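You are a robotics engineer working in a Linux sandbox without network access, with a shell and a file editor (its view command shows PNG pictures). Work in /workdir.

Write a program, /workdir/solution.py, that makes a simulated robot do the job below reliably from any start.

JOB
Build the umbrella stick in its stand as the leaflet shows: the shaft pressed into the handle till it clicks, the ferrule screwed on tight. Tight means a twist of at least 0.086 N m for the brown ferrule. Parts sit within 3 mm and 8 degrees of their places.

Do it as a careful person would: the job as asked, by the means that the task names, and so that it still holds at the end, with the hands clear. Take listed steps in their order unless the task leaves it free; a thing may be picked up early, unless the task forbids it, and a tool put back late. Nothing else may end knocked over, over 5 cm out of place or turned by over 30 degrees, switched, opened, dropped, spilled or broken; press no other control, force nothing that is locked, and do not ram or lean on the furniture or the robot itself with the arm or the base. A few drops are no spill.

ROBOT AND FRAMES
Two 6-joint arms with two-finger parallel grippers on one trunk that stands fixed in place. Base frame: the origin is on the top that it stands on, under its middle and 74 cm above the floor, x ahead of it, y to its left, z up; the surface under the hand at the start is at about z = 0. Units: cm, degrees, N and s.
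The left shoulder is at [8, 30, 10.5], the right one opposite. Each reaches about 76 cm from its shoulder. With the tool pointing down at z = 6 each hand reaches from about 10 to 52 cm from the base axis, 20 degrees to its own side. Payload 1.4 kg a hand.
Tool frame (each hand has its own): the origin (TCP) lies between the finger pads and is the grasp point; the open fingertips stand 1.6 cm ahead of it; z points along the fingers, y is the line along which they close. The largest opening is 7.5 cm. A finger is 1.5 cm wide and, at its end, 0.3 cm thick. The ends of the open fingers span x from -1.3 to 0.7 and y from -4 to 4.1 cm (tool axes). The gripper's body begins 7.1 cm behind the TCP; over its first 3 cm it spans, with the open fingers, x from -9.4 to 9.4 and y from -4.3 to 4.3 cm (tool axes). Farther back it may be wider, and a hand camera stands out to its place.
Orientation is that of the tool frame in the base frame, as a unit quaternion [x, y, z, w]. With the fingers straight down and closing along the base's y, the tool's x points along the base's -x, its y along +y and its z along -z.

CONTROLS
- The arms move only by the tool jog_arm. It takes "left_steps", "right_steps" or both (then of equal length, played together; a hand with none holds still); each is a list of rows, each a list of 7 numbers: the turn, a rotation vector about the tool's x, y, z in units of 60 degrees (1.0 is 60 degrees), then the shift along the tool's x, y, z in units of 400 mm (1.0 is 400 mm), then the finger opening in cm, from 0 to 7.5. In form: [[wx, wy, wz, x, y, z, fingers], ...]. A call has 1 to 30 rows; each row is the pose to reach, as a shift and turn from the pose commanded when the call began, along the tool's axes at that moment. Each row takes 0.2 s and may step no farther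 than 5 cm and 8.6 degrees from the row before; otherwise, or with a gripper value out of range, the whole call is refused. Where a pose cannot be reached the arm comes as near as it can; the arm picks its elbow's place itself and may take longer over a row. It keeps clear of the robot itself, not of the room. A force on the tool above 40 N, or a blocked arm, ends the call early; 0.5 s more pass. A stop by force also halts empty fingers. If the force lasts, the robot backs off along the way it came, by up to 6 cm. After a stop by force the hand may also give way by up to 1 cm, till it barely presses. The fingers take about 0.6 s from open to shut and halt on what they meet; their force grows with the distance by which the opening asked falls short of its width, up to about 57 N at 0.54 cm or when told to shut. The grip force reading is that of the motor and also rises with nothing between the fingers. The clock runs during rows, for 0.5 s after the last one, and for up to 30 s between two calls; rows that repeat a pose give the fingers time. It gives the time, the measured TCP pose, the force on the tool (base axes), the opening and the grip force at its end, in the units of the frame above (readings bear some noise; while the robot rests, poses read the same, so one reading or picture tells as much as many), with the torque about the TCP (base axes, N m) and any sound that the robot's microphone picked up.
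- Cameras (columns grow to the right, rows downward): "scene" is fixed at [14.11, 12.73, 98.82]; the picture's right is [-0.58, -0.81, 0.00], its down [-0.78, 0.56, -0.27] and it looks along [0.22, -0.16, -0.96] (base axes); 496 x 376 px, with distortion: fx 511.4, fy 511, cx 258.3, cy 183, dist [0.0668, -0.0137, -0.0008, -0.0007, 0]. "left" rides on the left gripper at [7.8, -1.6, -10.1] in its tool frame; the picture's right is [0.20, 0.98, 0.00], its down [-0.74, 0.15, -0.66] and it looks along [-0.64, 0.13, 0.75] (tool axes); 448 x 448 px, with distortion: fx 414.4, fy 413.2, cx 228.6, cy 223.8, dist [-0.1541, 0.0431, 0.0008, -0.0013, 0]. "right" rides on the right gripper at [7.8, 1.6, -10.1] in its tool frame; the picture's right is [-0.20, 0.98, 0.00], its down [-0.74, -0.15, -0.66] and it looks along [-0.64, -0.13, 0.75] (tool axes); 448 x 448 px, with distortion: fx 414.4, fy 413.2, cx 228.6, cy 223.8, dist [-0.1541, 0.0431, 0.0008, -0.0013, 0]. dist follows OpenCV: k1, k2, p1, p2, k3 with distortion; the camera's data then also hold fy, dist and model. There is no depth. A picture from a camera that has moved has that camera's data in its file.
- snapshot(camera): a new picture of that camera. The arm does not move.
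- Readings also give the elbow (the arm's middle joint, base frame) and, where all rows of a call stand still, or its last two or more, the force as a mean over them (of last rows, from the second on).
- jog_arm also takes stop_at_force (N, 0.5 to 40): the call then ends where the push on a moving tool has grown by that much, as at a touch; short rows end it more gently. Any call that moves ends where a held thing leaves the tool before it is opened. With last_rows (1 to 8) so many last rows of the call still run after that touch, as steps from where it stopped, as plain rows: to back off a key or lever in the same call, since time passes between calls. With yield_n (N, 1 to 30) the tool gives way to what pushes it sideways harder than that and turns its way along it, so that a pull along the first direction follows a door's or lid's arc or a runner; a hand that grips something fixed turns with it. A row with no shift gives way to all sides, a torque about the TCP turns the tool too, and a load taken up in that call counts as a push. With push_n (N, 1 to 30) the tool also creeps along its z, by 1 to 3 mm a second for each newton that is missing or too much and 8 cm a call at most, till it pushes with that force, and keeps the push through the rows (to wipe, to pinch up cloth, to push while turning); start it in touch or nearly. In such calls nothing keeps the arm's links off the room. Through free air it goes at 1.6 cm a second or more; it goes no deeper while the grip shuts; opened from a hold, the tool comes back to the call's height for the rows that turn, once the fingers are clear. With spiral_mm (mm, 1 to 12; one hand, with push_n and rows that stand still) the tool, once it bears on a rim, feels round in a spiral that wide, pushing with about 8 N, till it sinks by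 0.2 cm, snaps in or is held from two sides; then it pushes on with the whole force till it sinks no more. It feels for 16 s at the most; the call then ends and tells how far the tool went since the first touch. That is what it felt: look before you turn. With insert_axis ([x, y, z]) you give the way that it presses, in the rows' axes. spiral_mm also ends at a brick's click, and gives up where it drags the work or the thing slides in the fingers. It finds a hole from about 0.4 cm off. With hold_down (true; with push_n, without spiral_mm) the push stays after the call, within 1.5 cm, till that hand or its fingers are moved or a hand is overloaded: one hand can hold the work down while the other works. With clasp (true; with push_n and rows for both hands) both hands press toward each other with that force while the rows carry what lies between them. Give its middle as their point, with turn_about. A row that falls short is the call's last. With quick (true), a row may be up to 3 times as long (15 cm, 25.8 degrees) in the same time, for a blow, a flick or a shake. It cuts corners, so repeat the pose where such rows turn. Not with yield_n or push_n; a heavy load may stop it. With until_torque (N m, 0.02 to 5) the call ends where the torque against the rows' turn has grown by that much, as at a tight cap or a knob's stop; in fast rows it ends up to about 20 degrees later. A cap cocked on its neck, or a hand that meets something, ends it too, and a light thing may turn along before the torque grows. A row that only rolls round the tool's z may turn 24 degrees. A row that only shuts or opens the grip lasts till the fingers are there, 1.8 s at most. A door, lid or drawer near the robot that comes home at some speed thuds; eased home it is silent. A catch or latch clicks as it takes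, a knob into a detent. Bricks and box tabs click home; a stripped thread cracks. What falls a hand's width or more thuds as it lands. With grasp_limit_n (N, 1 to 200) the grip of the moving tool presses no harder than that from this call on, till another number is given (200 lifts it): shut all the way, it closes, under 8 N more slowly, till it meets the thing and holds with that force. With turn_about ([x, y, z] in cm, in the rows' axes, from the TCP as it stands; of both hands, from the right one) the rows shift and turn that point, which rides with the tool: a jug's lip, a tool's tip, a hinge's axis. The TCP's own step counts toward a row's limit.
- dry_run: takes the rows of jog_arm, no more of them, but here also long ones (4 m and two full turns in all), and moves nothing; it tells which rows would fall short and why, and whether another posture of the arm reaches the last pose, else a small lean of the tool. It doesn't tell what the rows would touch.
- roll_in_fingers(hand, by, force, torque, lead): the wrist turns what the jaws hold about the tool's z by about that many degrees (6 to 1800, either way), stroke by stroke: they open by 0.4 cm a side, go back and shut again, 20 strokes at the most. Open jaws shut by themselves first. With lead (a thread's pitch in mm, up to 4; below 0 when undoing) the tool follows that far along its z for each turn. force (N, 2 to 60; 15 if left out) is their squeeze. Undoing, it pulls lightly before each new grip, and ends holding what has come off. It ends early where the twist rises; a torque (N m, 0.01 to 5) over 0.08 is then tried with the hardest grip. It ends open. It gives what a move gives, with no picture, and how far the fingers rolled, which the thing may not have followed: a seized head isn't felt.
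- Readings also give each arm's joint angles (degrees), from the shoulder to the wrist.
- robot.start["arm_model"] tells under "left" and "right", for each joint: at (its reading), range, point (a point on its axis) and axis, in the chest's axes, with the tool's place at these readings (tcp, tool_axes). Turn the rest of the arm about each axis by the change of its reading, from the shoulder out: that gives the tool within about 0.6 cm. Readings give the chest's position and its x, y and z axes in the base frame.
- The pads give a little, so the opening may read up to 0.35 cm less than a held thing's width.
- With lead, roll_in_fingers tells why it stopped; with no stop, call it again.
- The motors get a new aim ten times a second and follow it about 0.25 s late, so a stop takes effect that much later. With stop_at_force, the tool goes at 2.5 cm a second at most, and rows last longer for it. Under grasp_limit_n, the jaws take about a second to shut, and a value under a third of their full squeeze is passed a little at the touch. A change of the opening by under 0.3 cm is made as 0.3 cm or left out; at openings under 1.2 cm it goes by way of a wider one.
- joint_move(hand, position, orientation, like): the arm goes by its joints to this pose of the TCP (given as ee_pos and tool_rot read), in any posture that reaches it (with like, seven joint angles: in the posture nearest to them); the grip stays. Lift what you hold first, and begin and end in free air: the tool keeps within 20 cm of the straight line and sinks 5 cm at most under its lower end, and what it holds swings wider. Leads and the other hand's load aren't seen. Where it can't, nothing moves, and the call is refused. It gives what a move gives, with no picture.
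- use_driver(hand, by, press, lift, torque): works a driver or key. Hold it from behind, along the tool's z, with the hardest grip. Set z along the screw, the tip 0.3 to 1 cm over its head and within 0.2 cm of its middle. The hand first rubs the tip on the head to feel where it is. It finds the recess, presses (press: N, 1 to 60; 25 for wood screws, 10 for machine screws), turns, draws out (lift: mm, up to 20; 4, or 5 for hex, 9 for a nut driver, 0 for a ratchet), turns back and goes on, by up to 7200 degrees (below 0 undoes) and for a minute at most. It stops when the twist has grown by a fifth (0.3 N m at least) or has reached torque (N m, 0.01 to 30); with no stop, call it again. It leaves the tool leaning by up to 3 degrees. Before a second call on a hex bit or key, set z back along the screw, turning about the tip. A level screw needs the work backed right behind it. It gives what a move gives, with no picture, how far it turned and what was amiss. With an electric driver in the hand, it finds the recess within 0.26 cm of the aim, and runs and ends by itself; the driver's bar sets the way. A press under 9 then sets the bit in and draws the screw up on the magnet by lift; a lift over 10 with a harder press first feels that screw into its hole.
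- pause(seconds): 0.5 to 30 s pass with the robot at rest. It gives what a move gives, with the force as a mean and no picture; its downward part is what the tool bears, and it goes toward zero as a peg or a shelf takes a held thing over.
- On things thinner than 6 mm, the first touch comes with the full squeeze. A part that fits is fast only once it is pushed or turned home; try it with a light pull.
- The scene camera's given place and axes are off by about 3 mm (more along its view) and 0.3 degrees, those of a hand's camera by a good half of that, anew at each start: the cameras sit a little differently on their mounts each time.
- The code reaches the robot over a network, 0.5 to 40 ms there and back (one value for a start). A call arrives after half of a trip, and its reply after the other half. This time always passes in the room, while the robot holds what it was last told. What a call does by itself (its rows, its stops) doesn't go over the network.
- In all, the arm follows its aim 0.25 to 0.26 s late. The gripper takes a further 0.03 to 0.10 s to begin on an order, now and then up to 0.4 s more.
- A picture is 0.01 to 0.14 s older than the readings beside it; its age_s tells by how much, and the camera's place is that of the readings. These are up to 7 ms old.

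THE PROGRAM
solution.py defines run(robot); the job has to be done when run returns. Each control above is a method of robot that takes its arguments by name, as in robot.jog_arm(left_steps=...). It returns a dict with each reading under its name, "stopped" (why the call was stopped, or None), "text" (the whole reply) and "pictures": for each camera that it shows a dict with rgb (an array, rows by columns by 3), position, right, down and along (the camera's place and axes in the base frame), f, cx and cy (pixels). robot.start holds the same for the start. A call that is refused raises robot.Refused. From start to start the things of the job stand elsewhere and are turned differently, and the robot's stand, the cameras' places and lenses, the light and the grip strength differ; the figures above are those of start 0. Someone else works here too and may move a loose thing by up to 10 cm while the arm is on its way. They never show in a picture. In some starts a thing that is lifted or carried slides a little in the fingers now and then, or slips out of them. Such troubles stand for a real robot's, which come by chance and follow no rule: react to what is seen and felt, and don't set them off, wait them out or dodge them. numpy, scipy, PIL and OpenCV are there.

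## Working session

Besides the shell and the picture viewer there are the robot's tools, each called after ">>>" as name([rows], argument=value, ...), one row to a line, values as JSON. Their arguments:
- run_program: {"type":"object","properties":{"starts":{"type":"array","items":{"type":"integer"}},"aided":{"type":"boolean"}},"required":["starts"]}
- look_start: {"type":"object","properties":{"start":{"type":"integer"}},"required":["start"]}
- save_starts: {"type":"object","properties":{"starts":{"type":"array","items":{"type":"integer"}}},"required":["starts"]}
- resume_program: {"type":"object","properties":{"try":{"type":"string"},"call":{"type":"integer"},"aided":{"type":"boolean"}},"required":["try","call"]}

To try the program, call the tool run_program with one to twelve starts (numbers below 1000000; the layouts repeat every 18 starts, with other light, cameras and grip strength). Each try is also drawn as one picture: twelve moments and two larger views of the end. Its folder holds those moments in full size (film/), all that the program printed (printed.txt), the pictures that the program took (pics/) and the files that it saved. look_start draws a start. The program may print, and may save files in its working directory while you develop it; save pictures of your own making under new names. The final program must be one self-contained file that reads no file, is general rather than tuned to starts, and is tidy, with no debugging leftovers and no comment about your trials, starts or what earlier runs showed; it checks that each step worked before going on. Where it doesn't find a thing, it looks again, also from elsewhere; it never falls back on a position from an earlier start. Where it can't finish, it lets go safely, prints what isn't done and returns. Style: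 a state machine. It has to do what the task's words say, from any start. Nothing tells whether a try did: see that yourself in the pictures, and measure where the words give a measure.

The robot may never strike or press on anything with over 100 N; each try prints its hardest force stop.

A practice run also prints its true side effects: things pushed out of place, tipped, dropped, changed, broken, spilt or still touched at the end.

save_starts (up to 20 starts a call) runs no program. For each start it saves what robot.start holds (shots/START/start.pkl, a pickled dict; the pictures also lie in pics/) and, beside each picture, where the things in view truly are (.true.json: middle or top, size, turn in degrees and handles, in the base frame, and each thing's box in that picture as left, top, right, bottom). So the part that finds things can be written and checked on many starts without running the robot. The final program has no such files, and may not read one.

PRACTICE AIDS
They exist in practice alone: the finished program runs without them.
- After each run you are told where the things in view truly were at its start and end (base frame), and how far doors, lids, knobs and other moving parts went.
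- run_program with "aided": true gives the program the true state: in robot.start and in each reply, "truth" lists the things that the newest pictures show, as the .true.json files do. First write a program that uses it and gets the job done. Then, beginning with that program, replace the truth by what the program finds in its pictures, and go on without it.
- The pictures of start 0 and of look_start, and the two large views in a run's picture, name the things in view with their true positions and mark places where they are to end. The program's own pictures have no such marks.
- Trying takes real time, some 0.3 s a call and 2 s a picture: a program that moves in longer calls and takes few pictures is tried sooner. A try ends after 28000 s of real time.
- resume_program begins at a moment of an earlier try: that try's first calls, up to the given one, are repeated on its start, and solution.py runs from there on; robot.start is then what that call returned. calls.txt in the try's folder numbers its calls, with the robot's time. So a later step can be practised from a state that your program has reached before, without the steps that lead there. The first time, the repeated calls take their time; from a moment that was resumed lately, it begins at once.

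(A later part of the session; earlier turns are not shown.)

```bash
cd /workdir; cat runs/015_start6/log.txt | cut -c1-260 | head -150; cat /tmp/x.py
```

```text
[561 808s] REPLY None ['taken']
[561 808s] == SCREW ferrule
[563 812s] down [35.72  0.24 20.49] 21.416806736581012 F [ 1.9 -3.2  3.7] T [ 0.16  0.02 -0.03] grip 1.53 14.5 [([35.4, -0.4, 22.3], 1, -176.0)] [([35.2, -0.5, 12.6], 1, -92.0)] [([35.3, -0.4, 19.6], 1, -57.0)]
[565 814s] down [35.77  0.19 20.5 ] 21.416806736581012 F [ 2.9 -2.7  5.3] T [0.15 0.05 0.03] grip 1.53 14.0 [([35.4, -0.4, 22.3], 1, -176.0)] [([35.2, -0.5, 12.6], 1, -92.0)] [([35.3, -0.4, 19.6], 1, -57.0)]
[567 815s] down [35.75  0.2  20.48] 21.416806736581012 F [ 2.8 -3.4  4.1] T [ 0.11  0.03 -0.01] grip 1.53 13.9 [([35.4, -0.4, 22.3], 1, -176.0)] [([35.2, -0.5, 12.6], 1, -92.0)] [([35.3, -0.4, 19.6], 1, -57.0)]
[570 816s] released [([35.0, -0.5, 22.3], 0, -176.0)] [([35.0, -0.5, 12.6], 0, -92.0)] [([34.9, -0.5, 19.6], 0, -57.0)]
[572 821s] -80 None None
[572 821s] -70 None None
[572 821s] -60 [ 35.73  26.16  51.39  84.98  51.26 -64.64] 11.685126110403274
[572 821s] -50 [ 36.61  19.5   61.84  73.74  54.91 -51.93] 11.987802758239717
[572 821s] -40 [ 37.87  14.44  69.43  64.98  59.93 -40.02] 12.161885001092354
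[572 821s] -30 [ 39.5   10.66  74.91  58.45  66.08 -28.98] 12.259172162677196
[572 821s] -20 [ 41.45   8.01  78.63  53.97  73.12 -18.67] 12.310082523778345
[572 821s] -10 [43.64  6.43 80.79 51.36 80.74 -8.88] 12.333352963691482
[572 821s] 0 [45.96  5.89 81.49 50.51 88.67  0.63] 12.339415958435126
[572 821s] 10 [48.29  6.39 80.78 51.37 96.6  10.12] 12.331678581955082
[572 821s] 20 [ 50.49   7.92  78.62  53.97 104.24  19.86] 12.30686952979454
[572 821s] 30 [ 52.46  10.52  74.91  58.41 111.29  30.09] 12.254765344624786
[572 821s] 40 [ 54.12  14.24  69.47  64.86 117.48  41.02] 12.157023721811058
[572 821s] 50 [ 55.42  19.23  61.95  73.49 122.54  52.76] 11.98399468154652
[572 821s] 60 [ 56.32  25.8   51.63  84.54 126.25  65.27] 11.684534912666514
[572 821s] 70 None None
[572 821s] 80 None None
[579 836s] stroke 0 6 [0.08 0.11 0.12] F [-5.7  2.4  0.2] T [ 0.01 -0.04  0.09] grip 1.56 6.7 [-0.17 -0.01 -0.26] [([35.1, -0.2, 22.3], 1, 98.0)] [([35.1, -0.3, 12.6], 1, -99.0)] [([35.1, -0.2, 19.6], 1, -64.0)]
[587 854s] stroke 1 6 [0.1  0.11 0.1 ] F [-6.4  1.4 -1. ] T [ 0.   -0.03  0.06] grip 1.56 5.3 [-0.12 -0.07 -0.19] [([35.1, -0.3, 22.3], 1, 10.0)] [([35.1, -0.4, 12.6], 1, -99.0)] [([35.1, -0.3, 19.6], 1, -64.0)]
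[595 872s] stroke 2 6 [0.07 0.09 0.08] F [-4.9  2.5 -0.4] T [ 0.   -0.03  0.05] grip 1.56 5.8 [-0.09 -0.09 -0.23] [([35.2, -0.3, 22.2], 1, -79.0)] [([35.1, -0.4, 12.6], 1, -99.0)] [([35.1, -0.3, 19.6], 1, -64.0)]
[603 890s] stroke 3 6 [0.11 0.05 0.09] F [-5.   1.7  0.7] T [-0.01 -0.04  0.06] grip 1.56 5.4 [-0.13 -0.08 -0.14] [([35.2, -0.3, 22.2], 1, -168.0)] [([35.1, -0.4, 12.6], 1, -99.0)] [([35.1, -0.3, 19.6], 1, -64.0)]
[611 908s] stroke 4 6 [0.09 0.08 0.08] F [-5.3  1.5  0.3] T [-0.03 -0.03  0.05] grip 1.56 4.9 [-0.12 -0.15 -0.15] [([35.1, -0.2, 22.2], 1, 103.0)] [([35.1, -0.4, 12.6], 1, -99.0)] [([35.1, -0.3, 19.6], 1, -64.0)]
[619 926s] stroke 5 6 [0.09 0.08 0.07] F [-4.8  2.   0.2] T [-0.01 -0.01  0.04] grip 1.56 5.6 [-0.05 -0.08 -0.11] [([35.2, -0.2, 22.2], 1, 13.0)] [([35.1, -0.3, 12.6], 1, -99.0)] [([35.2, -0.2, 19.6], 1, -64.0)]
[627 944s] stroke 6 6 [0.1  0.05 0.08] F [-5.3  2.2  0.7] T [-0.03 -0.05  0.06] grip 1.56 5.4 [-0.1  -0.16 -0.06] [([35.2, -0.4, 22.1], 1, -77.0)] [([35.1, -0.4, 12.6], 1, -99.0)] [([35.1, -0.4, 19.6], 1, -65.0)]
[635 962s] stroke 7 6 [0.1  0.12 0.08] F [-3.7  1.3  0.4] T [ 0.02 -0.04  0.06] grip 1.56 5.6 [-0.08 -0.09 -0.11] [([35.2, -0.2, 22.1], 1, -166.0)] [([35.1, -0.4, 12.6], 1, -99.0)] [([35.1, -0.3, 19.6], 1, -64.0)]
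[643 980s] stroke 8 6 [0.07 0.05 0.11] F [-4.4  0.7 -0.5] T [ 0.01 -0.02  0.08] grip 1.56 5.2 [-0.01 -0.07 -0.01] [([35.3, -0.2, 22.1], 1, 104.0)] [([35.1, -0.3, 12.6], 1, -98.0)] [([35.2, -0.2, 19.6], 1, -64.0)]
[651 997s] stroke 9 6 [0.08 0.12 0.11] F [-5.6  1.7  0.6] T [ 0.01 -0.05  0.07] grip 1.56 5.8 [-0.12  0.   -0.16] [([35.2, -0.2, 22.1], 1, 15.0)] [([35.1, -0.3, 12.6], 1, -98.0)] [([35.1, -0.2, 19.6], 1, -64.0)]
[659 1015s] stroke 10 6 [0.08 0.1  0.07] F [-4.5  2.2  0.4] T [-0.03 -0.02  0.04] grip 1.56 5.2 [-0.06 -0.08 -0.21] [([35.2, -0.3, 22.0], 1, -74.0)] [([35.1, -0.4, 12.6], 1, -99.0)] [([35.2, -0.3, 19.6], 1, -64.0)]
[667 1033s] stroke 11 6 [0.07 0.12 0.1 ] F [-5.8  2.2 -0.2] T [-0.02 -0.04  0.07] grip 1.56 5.5 [-0.12 -0.06 -0.08] [([35.1, -0.3, 22.0], 1, -164.0)] [([35.1, -0.4, 12.6], 1, -99.0)] [([35.1, -0.3, 19.6], 1, -64.0)]
[675 1051s] stroke 12 6 [0.08 0.09 0.1 ] F [-4.7  2.3  0. ] T [-0.03 -0.02  0.07] grip 1.56 5.4 [-0.07 -0.03 -0.02] [([35.2, -0.3, 22.0], 1, 108.0)] [([35.1, -0.4, 12.6], 1, -99.0)] [([35.2, -0.3, 19.6], 1, -64.0)]
[683 1069s] stroke 13 6 [0.05 0.09 0.12] F [-5.6  1.7 -0.8] T [ 0.01 -0.06  0.09] grip 1.56 5.6 [-0.14 -0.1  -0.12] [([35.2, -0.3, 22.0], 1, 19.0)] [([35.1, -0.4, 12.6], 1, -99.0)] [([35.1, -0.4, 19.6], 1, -64.0)]
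[691 1087s] stroke 14 8 [0.08 0.1  0.11] F [-6.1  1.7  0. ] T [-0.02 -0.03  0.08] grip 1.56 5.6 [-0.05 -0.1  -0.04] [([35.2, -0.3, 21.9], 1, -70.0)] [([35.1, -0.4, 12.6], 1, -99.0)] [([35.2, -0.3, 19.6], 1, -64.0)]
[699 1105s] stroke 15 10 [0.11 0.09 0.08] F [-4.4  0.8 -0.6] T [-0.02 -0.04  0.06] grip 1.53 14.5 [-0.13 -0.11 -0.07] [([35.1, -0.3, 21.9], 1, -159.0)] [([35.1, -0.4, 12.6], 1, -99.0)] [([35.1, -0.4, 19.6], 1, -66.0)]
[707 1123s] stroke 16 12 [0.12 0.15 0.14] F [-4.7  1.6 -0.5] T [-0.02 -0.03  0.12] grip 1.53 12.1 [-0.09 -0.15 -0.  ] [([35.2, -0.2, 21.9], 1, 174.0)] [([35.1, -0.3, 12.6], 1, -100.0)] [([35.1, -0.3, 19.6], 1, -72.0)]
[715 1141s] stroke 17 15 [0.14 0.13 0.16] F [-4.8  0.9 -1.5] T [ 0.02 -0.03  0.13] grip 1.53 9.6 [-0.05 -0.03 -0.09] [([35.2, -0.1, 21.9], 1, 171.0)] [([35.1, -0.3, 12.6], 1, -100.0)] [([35.2, -0.2, 19.6], 1, -74.0)]
[723 1158s] stroke 18 18 [0.12 0.09 0.15] F [-5.   1.9  0.7] T [ 0.   -0.05  0.13] grip 1.53 15.6 [-0.14 -0.14  0.  ] [([35.1, -0.3, 21.9], 1, 167.0)] [([35.1, -0.4, 12.6], 1, -101.0)] [([35.1, -0.4, 19.6], 1, -77.0)]
[731 1176s] stroke 19 22 [0.16 0.15 0.15] F [-5.2  2.2  0.6] T [ 0.   -0.01  0.13] grip 1.5 20.2 [-0.13 -0.19 -0.  ] [([35.1, -0.2, 21.9], 1, 163.0)] [([35.1, -0.3, 12.6], 1, -101.0)] [([35.1, -0.2, 19.6], 1, -80.0)]
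[739 1194s] stroke 20 27 [0.15 0.18 0.22] F [-5.7  0.7  0.2] T [-0.07  0.    0.19] grip 1.5 24.7 [-0.06 -0.07  0.  ] [([35.2, -0.1, 21.9], 1, 157.0)] [([35.1, -0.3, 12.6], 1, -101.0)] [([35.2, -0.2, 19.6], 1, -84.0)]
[747 1212s] stroke 21 33 [0.15 0.19 0.26] F [-4.9  1.3 -0.5] T [-0.01 -0.03  0.24] grip 1.46 30.0 [-0.16 -0.25  0.05] [([35.1, 0.1, 21.9], 2, 150.0)] [([35.1, -0.2, 12.6], 2, -102.0)] [([35.1, 0.0, 19.6], 2, -90.0)]
[755 1230s] stroke 22 40 [0.25 0.24 0.22] F [-5.7  1.4 -1. ] T [-0.05 -0.05  0.21] grip 1.46 36.2 [-0.09 -0.38  0.04] [([35.2, -0.1, 21.9], 1, 142.0)] [([35.1, -0.3, 12.6], 1, -103.0)] [([35.1, -0.1, 19.6], 1, -95.0)]
[763 1249s] stroke 23 50 [0.38 0.36 0.34] F [-5.9  0.9 -1.2] T [ 0.03 -0.06  0.3 ] grip 1.46 52.9 [-0.1   0.1  -0.01] [([35.2, -0.3, 21.9], 1, 116.0)] [([35.1, -0.4, 12.6], 1, -108.0)] [([35.1, -0.3, 19.6], 1, -107.0)]
def screw(self):
    rig, arm = self.rig, self.arm
    helper=rig.other(arm)
    def wrench():
        s=STATES[-1][1][arm.hand]; return "F",s[1],"T",s[2],"grip",s[3],s[4]
    def tr():
        rig.snapshot(arm); return _truth(rig,"ferrule"),_truth(rig,"shaft"),_truth(rig,"cap")
    top=self.target.place[2,3]+17.5
    for k in range(3):
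        rig.slide(arm,self.mate(self.foot()[2]-0.3),0.3,learn=False); rig.log("down",self.foot(),top,*wrench(),*tr())
    rig.snapshot(helper)
    rig.set_grip(arm,2.8); rig.log("released",*tr()); rig.snapshot(helper)
    self.bench.park(helper)
    axis=self.mate(self.foot()[2])@arm.load.place; c=axis[:3,3]; arm.load=None
    radial=heading(c-arm.chain.base)
    def at(a): return pose(c)@hold_on("ferrule",radial+a,40)
    for a in range(-80,81,10):
        q=arm.chain.motors(at(a)); rig.log(a,q,None if q is None else rig.clearance(arm,q,skip=("stick",)))
    def arc(a,b,speed): rig.follow(arm,[arm.chain.motors(at(x),0) for x in np.linspace(a,b,int(abs(a-b)/5)+2)[1:]],speed,learn=False)
    now=azimuth_of(arm.tool)-radial
    for k,F in enumerate([6]*14+[8,10,12,15,18,22,27,33,40,50]):
        arc(now,45,3.0)
        rig.set_grip(arm,0.0,grasp_limit_n=F); rig.set_grip(arm,0.0)
        T=[]
        for a in (45,15,-15):
            arc(a,a-30,2.5); s=STATES[-1][1][arm.hand]; T.append(s[2][2]+np.cross(arm.tool[:3,3]-c,s[1])[2]/100)
        rig.log("stroke",k,F,np.array(T),*wrench(),arm.tool[:3,3]-at(-45)[:3,3],*tr())
        now=-45
        rig.set_grip(arm,2.8)
        if "crack" in rig.heard: break
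    return None
Job.screw=screw
```

```bash
cd /workdir; wc -l src/*.py dev/*.py
```

```text
   240 src/a_base.py
   119 src/b_shapes.py
   338 src/c_motion.py
   121 src/d_calib.py
   110 src/e_fit.py
   166 src/f_find.py
   285 src/g_bench.py
   133 src/h_plan.py
   329 src/i_job.py
    59 src/y_debug.py
    63 dev/ba.py
    19 dev/build.py
    62 dev/cal_test.py
   135 dev/env.py
    17 dev/fing.py
    34 dev/fit.py
    18 dev/fits.py
    55 dev/kin0.py
    70 dev/kin1.py
    11 dev/lm.py
    36 dev/mock.py
    13 dev/mont.py
    30 dev/plan_test.py
    14 dev/play.py
    17 dev/plot.py
    20 dev/slack.py
    13 dev/stiff.py
    15 dev/t1.py
    22 dev/t2.py
    17 dev/t3.py
    32 dev/t4.py
    39 dev/t5.py
    33 dev/t6.py
    15 dev/t7.py
    49 dev/tune_shape.py
  2749 total
```

```bash
cd /workdir; cat src/a_base.py src/b_shapes.py
```

```text
"""Builds the umbrella stick in its stand.

Lengths are in cm and angles in degrees. A pose is a 4 x 4 matrix; a part's own frame lies in the
middle of its foot, with z up its axis.
"""
import collections
import enum
import functools
import itertools
import time, pickle  #DBG

import cv2
import numpy as np
from scipy.spatial.transform import Rotation

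rad, deg = np.radians, np.degrees
norm = np.linalg.norm
UP = np.array([0.0, 0.0, 1.0])


class Trouble(Exception):
    """A step did not work; the state machine decides what to try next."""


# ---------------------------------------------------------------------------------- geometry

def unit(v):
    v = np.asarray(v, float)
    return v / np.maximum(norm(v, axis=-1, keepdims=True), 1e-12)


def spin(axis, angle):
    """Rotation matrices about the x (0), y (1) or z (2) axis."""
    angle = rad(np.asarray(angle, float))
    i, j = (axis + 1) % 3, (axis + 2) % 3
    m = np.zeros(angle.shape + (3, 3))
    m[..., axis, axis] = 1
    m[..., i, i] = m[..., j, j] = np.cos(angle)
    m[..., j, i] = np.sin(angle)
    m[..., i, j] = -m[..., j, i]
    return m


def turn(vector):
    return cv2.Rodrigues(rad(np.asarray(vector, float)))[0]


def turn_of(matrix):
    return deg(Rotation.from_matrix(matrix).as_rotvec())


def angle_between(a, b):
    return deg(np.arctan2(norm(np.cross(a, b)), np.dot(a, b)))


def swing(a, b):
    """The shortest rotation that takes direction a to direction b."""
    axis = np.cross(a, b)
    if norm(axis) < 1e-9:
        axis = np.cross(a, [0.6, 0.8, 0.0])
    return turn(unit(axis) * angle_between(a, b))


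def heading(v):
    return deg(np.arctan2(v[1], v[0]))


def wrap(angle, period=360.0):
    return (angle + period / 2) % period - period / 2


def pose(position=(0, 0, 0), rotation=np.eye(3)):
    m = np.eye(4)
    m[:3, :3], m[:3, 3] = rotation, position
    return m


def inverse(m):
    return pose(-m[:3, :3].T @ m[:3, 3], m[:3, :3].T)


def carry(m, points):
    return np.asarray(points, float) @ m[:3, :3].T + m[:3, 3]


def moved(m, shift=(0, 0, 0), rotation=np.eye(3), about=None):
    """The pose after a turn about a point (its own origin by default) and a shift, in base axes."""
    about = m[:3, 3] if about is None else about
    return pose(about + rotation @ (m[:3, 3] - about) + shift, rotation @ m[:3, :3])


def blend(a, b, share):
    return moved(a, (b[:3, 3] - a[:3, 3]) * share, turn(turn_of(b[:3, :3] @ a[:3, :3].T) * share))


def leaning(azimuth, lean):
    """Tool axes with the fingers leaning from straight down toward an azimuth, closing level."""
    return spin(2, azimuth) @ spin(1, 180 - lean)


# -------------------------------------------------------------------------------- kinematics

SHOULDER, UPPER_ARM, FOREARM, WRIST, HAND = 2.0, 26.4, (-6.0, 0.0, 24.5), 7.4, (4.4, 0.0, 16.62)
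FLEX = np.array([0.0, 0.045, 0.09, 0.3, 1.1, 0.0])      # degrees per N m of the arm's own weight
PLAY = np.array([0.16, 0.05, 0.04, 0.055, 0.08, 0.1])   # between motor and link, either way


class Chain:
    """One arm's joints; the motors' angles differ from the links' by offsets and by flex."""

    def __init__(self, hand, start):
        model = start["arm_model"][hand]
        self.side = 1 if hand == "right" else -1
        self.base = np.round(np.add(start["chest position"], [*model["point"][0][:2], 0]), 1)
        self.low, self.high = np.delete(np.array(model["range"]), 2, 0).T
        self.offset, self.footing = np.zeros(6), np.eye(3)

    def frames(self, q):
        """Tool poses, joint pivots and joint axes for link angles (..., 6)."""
        q, s = np.asarray(q, float), self.side
        r1 = self.footing @ spin(2, s * q[..., 0])
        r2 = r1 @ spin(1, q[..., 1])
        r3 = r2 @ spin(1, q[..., 2])
        r4 = r3 @ spin(1, q[..., 3])
        r6 = r4 @ spin(0, s * (q[..., 4] - 90)) @ spin(2, s * q[..., 5])
        p2 = self.base + r1[..., 0] * SHOULDER
        p3 = p2 + r2[..., 2] * UPPER_ARM
        p4 = p3 + r3 @ FOREARM
        p5 = p4 + r4[..., 2] * WRIST
        tool = np.zeros(q.shape[:-1] + (4, 4))
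        tool[..., :3, :3], tool[..., :3, 3], tool[..., 3, 3] = r6, p5 + r6 @ HAND, 1
        pivots = np.stack([self.base + 0 * p2, p2, p3, p4, p5, p5], -2)
        axes = np.stack([s * r1[..., 2], r1[..., 1], r1[..., 1], r1[..., 1], s * r4[..., 0], s * r6[..., 2]], -2)
        return tool, pivots, axes

    def twists(self, q, point):
        """Shift of a point of the hand, and the hand's turn, per degree of each joint (6 x 6)."""
        _, pivots, axes = self.frames(q)
        return np.vstack([rad(np.cross(axes, point - pivots)).T, axes.T])

    def solve(self, tool):
        """Link angles for a tool pose, or None if it is too far away."""
        w = (tool[:3, 3] - tool[:3, :3] @ HAND - self.base) @ self.footing
        m = spin(2, -heading(w)) @ self.footing.T @ tool[:3, :3]
        pitch = wrap(deg(np.arctan2(m[0, 2], m[2, 2])) - 130) + 130
        x = np.hypot(w[0], w[1]) - SHOULDER - WRIST * np.sin(rad(pitch))
        z = w[2] - WRIST * np.cos(rad(pitch))
        length = norm(FOREARM)
        cosine = (x * x + z * z - UPPER_ARM ** 2 - length ** 2) / (2 * UPPER_ARM * length)
        if abs(cosine) > 1:
            return None
        bend = np.arccos(cosine)
        q2 = deg(np.arctan2(x, z) - np.arctan2(length * np.sin(bend), UPPER_ARM + length * cosine))
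        q3 = deg(bend - np.arctan2(FOREARM[0], FOREARM[2]))
        q5 = 90 - self.side * deg(np.arcsin(np.clip(m[1, 2], -1, 1)))
        return np.array([self.side * heading(w), q2, q3, pitch - q2 - q3, q5, self.side * heading(m[1, 1::-1])])

    def sag(self, q):
        tool, p, axes = self.frames(q)
        weights = np.array([0.0, 1.3, 1.0, 0.45, 0.4, 0.6]) * 0.0981
        centres = np.array([p[0], (p[1] + p[2]) / 2, (p[2] + p[3]) / 2, 0.4 * p[3] + 0.6 * p[4], p[4],
                            p[4] + 7 * tool[:3, 2]])
        levers = np.array([weights[j:] @ (centres[j:] - p[j]) for j in range(6)])
        return FLEX * np.sum(axes * np.cross(levers, -UP), 1)

    def links(self, motors):
        return motors + self.offset + self.sag(motors)

    def tool(self, motors):
        return self.frames(self.links(motors))[0]

    def motors(self, tool, margin=2.0):
        """Motor angles for a true tool pose, or None if it is out of reach."""
        q = self.solve(tool)
        if q is None:
            return None
        q = q - self.offset - self.sag(q - self.offset)
        return q if self.room(q) >= margin else None

    def room(self, q):
        """How far the joints are from their limits and the elbow from being straight."""
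        return min((q - self.low).min(), (self.high - q).min(), q[2] - 12)


# ----------------------------------------------------------------------------------- cameras

class View:
    """A picture with its lens and the pose of its camera."""

    def __init__(self, picture):
        self.rgb = np.ascontiguousarray(picture["rgb"], np.uint8)
        self.height, self.width = self.rgb.shape[:2]
        self.focal = np.array([picture["f"], picture.get("fy", picture["f"])])
        self.centre = np.array([picture["cx"], picture["cy"]]) - 0.5
        self.lens = np.array(picture.get("dist", np.zeros(5)), float)
        axes = np.array([picture["right"], picture["down"], picture["along"]]).T
        self.pose = pose(picture["position"], Rotation.from_matrix(axes).as_matrix())
        self.arm, self.tools, self.openings = None, {}, {}
        self.tint = np.zeros(3)

    def correct(self, change):
        """Shifts and turns the camera, and with it the hand that it rides on."""
        before, self.pose = self.pose, moved(self.pose, change[:3], turn(change[3:]))
        if self.arm:
            self.tools[self.arm.hand] = self.pose @ inverse(before) @ self.tools[self.arm.hand]

    @property
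    def eye(self):
        return self.pose[:3, 3]

    def project(self, points):
        p = (np.asarray(points, float) - self.eye) @ self.pose[:3, :3]
        depth = np.maximum(p[..., 2], 0.01)
        x, y = np.clip(p[..., 0] / depth, -1.2, 1.2), np.clip(p[..., 1] / depth, -1.2, 1.2)
        k1, k2, p1, p2, k3 = self.lens
        r = x * x + y * y
        gain = 1 + r * (k1 + r * (k2 + r * k3))
        bent = [x * gain + 2 * p1 * x * y + p2 * (r + 2 * x * x), y * gain + p1 * (r + 2 * y * y) + 2 * p2 * x * y]
        return np.stack(bent, -1) * self.focal + self.centre

    def rays(self, pixels):
        """Unit directions of pixels in the camera's own axes."""
        matrix = np.array([[self.focal[0], 0, self.centre[0]], [0, self.focal[1], self.centre[1]], [0, 0, 1]])
        flat = cv2.undistortPoints(np.asarray(pixels, float).reshape(-1, 1, 2), matrix, self.lens)[:, 0]
        return unit(np.c_[flat, np.ones(len(flat))])

    def on_level(self, pixels, z):
        rays = self.rays(pixels) @ self.pose[:3, :3].T
        return self.eye + rays * ((z - self.eye[2]) / np.minimum(rays[:, 2], -1e-3))[:, None]

    def inside(self, pixels, border=3):
        return np.all((pixels >= border) & (pixels <= np.array([self.width, self.height]) - 1 - border), -1)


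def sample(image, pixels):
    """Bilinear values of an image at pixels (..., 2)."""
    flat = np.asarray(pixels, np.float32).reshape(-1, 2)
    grid = np.resize(flat, (len(flat) // 1024 + 1, 1024, 2)) if len(flat) else np.zeros((1, 1024, 2), np.float32)
    values = cv2.remap(image, grid, None, cv2.INTER_LINEAR, borderMode=cv2.BORDER_REPLICATE)
    return values.reshape((-1,) + image.shape[2:])[:len(flat)].reshape(np.shape(pixels)[:-1] + image.shape[2:])


# ------------------------------------------------------------------------------------ shapes

def circle(radius, z, corners=32):
    angles = np.arange(corners) * 2 * np.pi / corners
    return np.c_[radius * np.cos(angles), radius * np.sin(angles), np.full(corners, z)]


def oblong(half_x, half_y, z, rounding=0.0, corners=4):
    """A level rectangle with rounded corners."""
    per = corners // 4
    angles = rad(np.repeat([0, 90, 180, 270], per) + np.tile(np.linspace(0, 90, per) if per > 1 else 45, 4))
    signs = np.repeat([(1, 1), (-1, 1), (-1, -1), (1, -1)], per, 0)
    flat = signs * (half_x - rounding, half_y - rounding) + rounding * np.c_[np.cos(angles), np.sin(angles)]
    return np.c_[flat, np.full(corners, z)]


def lathe(*profile, corners=32):
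    """A round solid; its profile of (radius, height) runs outward, up and inward again."""
    return np.array([circle(radius, z, corners) for radius, z in profile])


def block(half_x, half_y, bottom, top):
    return np.array([oblong(0, 0, bottom), oblong(half_x, half_y, bottom), oblong(half_x, half_y, top), oblong(0, 0, top)])


def blocked(eye, points, quads):
    """Which points lie hidden from the eye behind one of some flat four-sided faces."""
    corners, sights = quads - eye, points - eye
    normals = np.cross(corners[:, 2] - corners[:, 0], corners[:, 3] - corners[:, 1])
    heights = np.sum(normals * corners.mean(1), 1)
    front = heights < -1e-9
    corners, normals, heights = corners[front], normals[front], heights[front]
    hit = sights @ normals.T * (1 - 0.06 / norm(sights, axis=1, keepdims=True)) < heights
    for k in range(4):
        hit &= sights @ np.cross(corners[:, k - 1], corners[:, k]).T <= 1e-9
    return hit.any(1)


class Shape:
    """A surface made of lofts; a loft is a closed run of rings (rings, corners, 3)."""

    def __init__(self, *lofts):
        quads, edges = [], []
        for a in lofts:
            b, d = np.roll(a, -1, 1), np.roll(a, -1, 0)
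            c = np.roll(b, -1, 0)
            normals = unit(np.cross(c - a, d - b))
            quads.append(np.stack([a, b, c, d], 2).reshape(-1, 4, 3))
            edges.append(np.stack([a, b, normals, np.roll(normals, 1, 0)], 2).reshape(-1, 4, 3))
            edges.append(np.stack([a, d, normals, np.roll(normals, 1, 1)], 2).reshape(-1, 4, 3))
        quads, edges = np.concatenate(quads), np.concatenate(edges)
        self.quads = quads[norm(np.cross(quads[:, 2] - quads[:, 0], quads[:, 3] - quads[:, 1]), axis=1) > 1e-6]
        self.edges = edges[(norm(edges[:, 1] - edges[:, 0], axis=1) > 1e-6) & (norm(edges[:, 2:], axis=2).min(1) > 0.5)]
        self.points = self.quads.reshape(-1, 3)
        self.height = self.points[:, 2].max()
        self.radius = norm(self.points[:, :2], axis=1).max()
        self.middle = UP * self.height / 2
        size = max(self.radius, 0.6)
        self.balls = np.array([(0, 0, z, size) for z in np.linspace(0, self.height, int(self.height / size) + 3)[1:-1]])

    def outline(self, eye, spacing):
        """Points on the rims and creases that show from an eye, their tangents, and their outward directions."""
        a, b, one, two = self.edges.transpose(1, 0, 2)
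        facing = np.sum(one * (eye - a), 1) > 0, np.sum(two * (eye - a), 1) > 0
        rim = facing[0] != facing[1]
        chosen = np.flatnonzero(rim | facing[0] & (np.sum(one * two, 1) < 0.77))
        lengths = norm(np.cross((b - a)[chosen], unit(eye - a[chosen])), axis=1)
        ends = np.cumsum(lengths)
        marks = np.linspace(0, ends[-1], int(np.clip(ends[-1] / spacing, 24, 500)), endpoint=False) + 1e-4
        k = np.searchsorted(ends, marks)
        share, k = ((ends[k] - marks) / lengths[k])[:, None], chosen[k]
        points, outward = a[k] + share * (b - a)[k], unit(one[k] + two[k])
        seen = ~blocked(eye, points + 0.02 * outward, self.quads)
        return points[seen], unit(b - a)[k][seen], outward[seen], rim[k][seen]

    def skin(self, eye, count):
        """Points spread over the surface that shows from an eye."""
        q, random = self.quads, np.random.default_rng(0)
        areas = np.maximum(np.sum(np.cross(q[:, 2] - q[:, 0], q[:, 3] - q[:, 1]) * unit(eye - q[:, 0]), 1), 0)
        q = q[np.searchsorted(np.cumsum(areas), (np.arange(count) + 0.5) / count * areas.sum())]
        u, v = random.random((2, count, 1))
        points = (1 - v) * (q[:, 0] + u * (q[:, 1] - q[:, 0])) + v * (q[:, 3] + u * (q[:, 2] - q[:, 3]))
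        return points[~blocked(eye, points, self.quads)]


@functools.lru_cache(None)
def finger_quads(opening, margin=0.1):
    """The faces of a gripper's fingers and body in its tool frame, a little too large."""
    rings = [oblong((front - back) / 2 + margin, thick / 2 + margin, z) + [(front + back) / 2, (opening + thick) / 2, 0]
             for z, back, front, thick in ((-7.2, -9.4, 0.9, 2.6), (-5.5, -9.0, 0.9, 2.5), (-3.9, -5.6, 0.8, 1.85),
                                           (0.1, -1.8, 0.7, 0.55), (1.6 + margin, -0.45, 0.7, 0.3))]
    finger = np.array([rings[0].mean(0) + 0 * rings[0], *rings, rings[-1].mean(0) + 0 * rings[0]])
    other = (finger * [1, -1, 1])[:, ::-1]
    return Shape(finger, other, block(5.2, 4.4, -10, -6.9) - [4.3, 0, 0], block(3, 3, -20, -10) - [4.4, 0, 0]).quads


SHAPES = {
    "stand": Shape(block(4.2, 5.0, 0, 0.8),
                   np.array([oblong(h, h, z) for h, z in ((2.34, 0.8), (2.34, 3.25), (1.73, 3.25), (1.55, 2.95), (1.55, 0.8))])),
    "board": Shape(block(10, 6.25, 0, 0.9)),
    "holder": Shape(lathe((0, 0), (1.2, 0), (1.2, 3.0), (0, 3.0))),
    "handle": Shape(np.array([oblong(0, 0, 0, 0, 32), oblong(1.3, 1.3, 0, 0.65, 32), oblong(1.5, 1.5, 0.4, 0.75, 32),
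                              oblong(1.5, 1.5, 5.0, 0.75, 32), oblong(1.35, 1.35, 5.6, 0.7, 32),
                              circle(0.42, 5.6), circle(0.42, 2.6), circle(0, 2.6)])),
    "shaft": Shape(lathe((0, 0), (0.385, 0), (0.385, 13.4), (0.29, 13.4), (0.29, 17.5), (0, 17.5), corners=24)),
    "cup": Shape(lathe((0.43, 0), (1.3, 0), (1.65, 0.4), (1.9, 1.0), (1.9, 1.8), (1.68, 1.8), (1.68, 1.0), (1.2, 0.27),
                       (0.43, 0.27))),
    "spring": Shape(lathe((0, 0), (0.6, 0), (0.6, 2.6), (0, 2.6))),
    "runner": Shape(lathe((0.44, 0), (0.68, 0), (0.68, 0.2), (0.61, 0.4), (0.61, 1.4), (0.69, 1.55), (0.69, 3.4),
                          (1.13, 3.5), (1.13, 4.2), (0.44, 4.4))),
    "sleeve": Shape(lathe((0.44, 0), (0.69, 0), (0.69, 2.2), (0.44, 2.2))),
    "notch": Shape(lathe((0.32, 0), (0.73, 0), (0.73, 0.38), (1.18, 0.48), (1.18, 1.15), (0.6, 1.3), (0.32, 1.3))),
    "washer": Shape(lathe((0.33, 0), (1.4, 0), (1.4, 0.3), (0.33, 0.3))),
    "rosette": Shape(lathe((0.33, 0), (1.86, 0), (1.86, 0.3), (0.33, 0.3))),
    "cap": Shape(lathe((0.32, 0), (1.6, 0), (1.6, 0.3), (1.3, 0.6), (0.8, 0.77), (0.32, 0.8))),
    "ferrule": Shape(lathe((0, 0), (0.78, 0), (0.8, 0.5), (0.8, 1.8), (0.66, 2.8), (0.5, 3.6), (0.4, 3.8), (0, 3.8))),
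}
```

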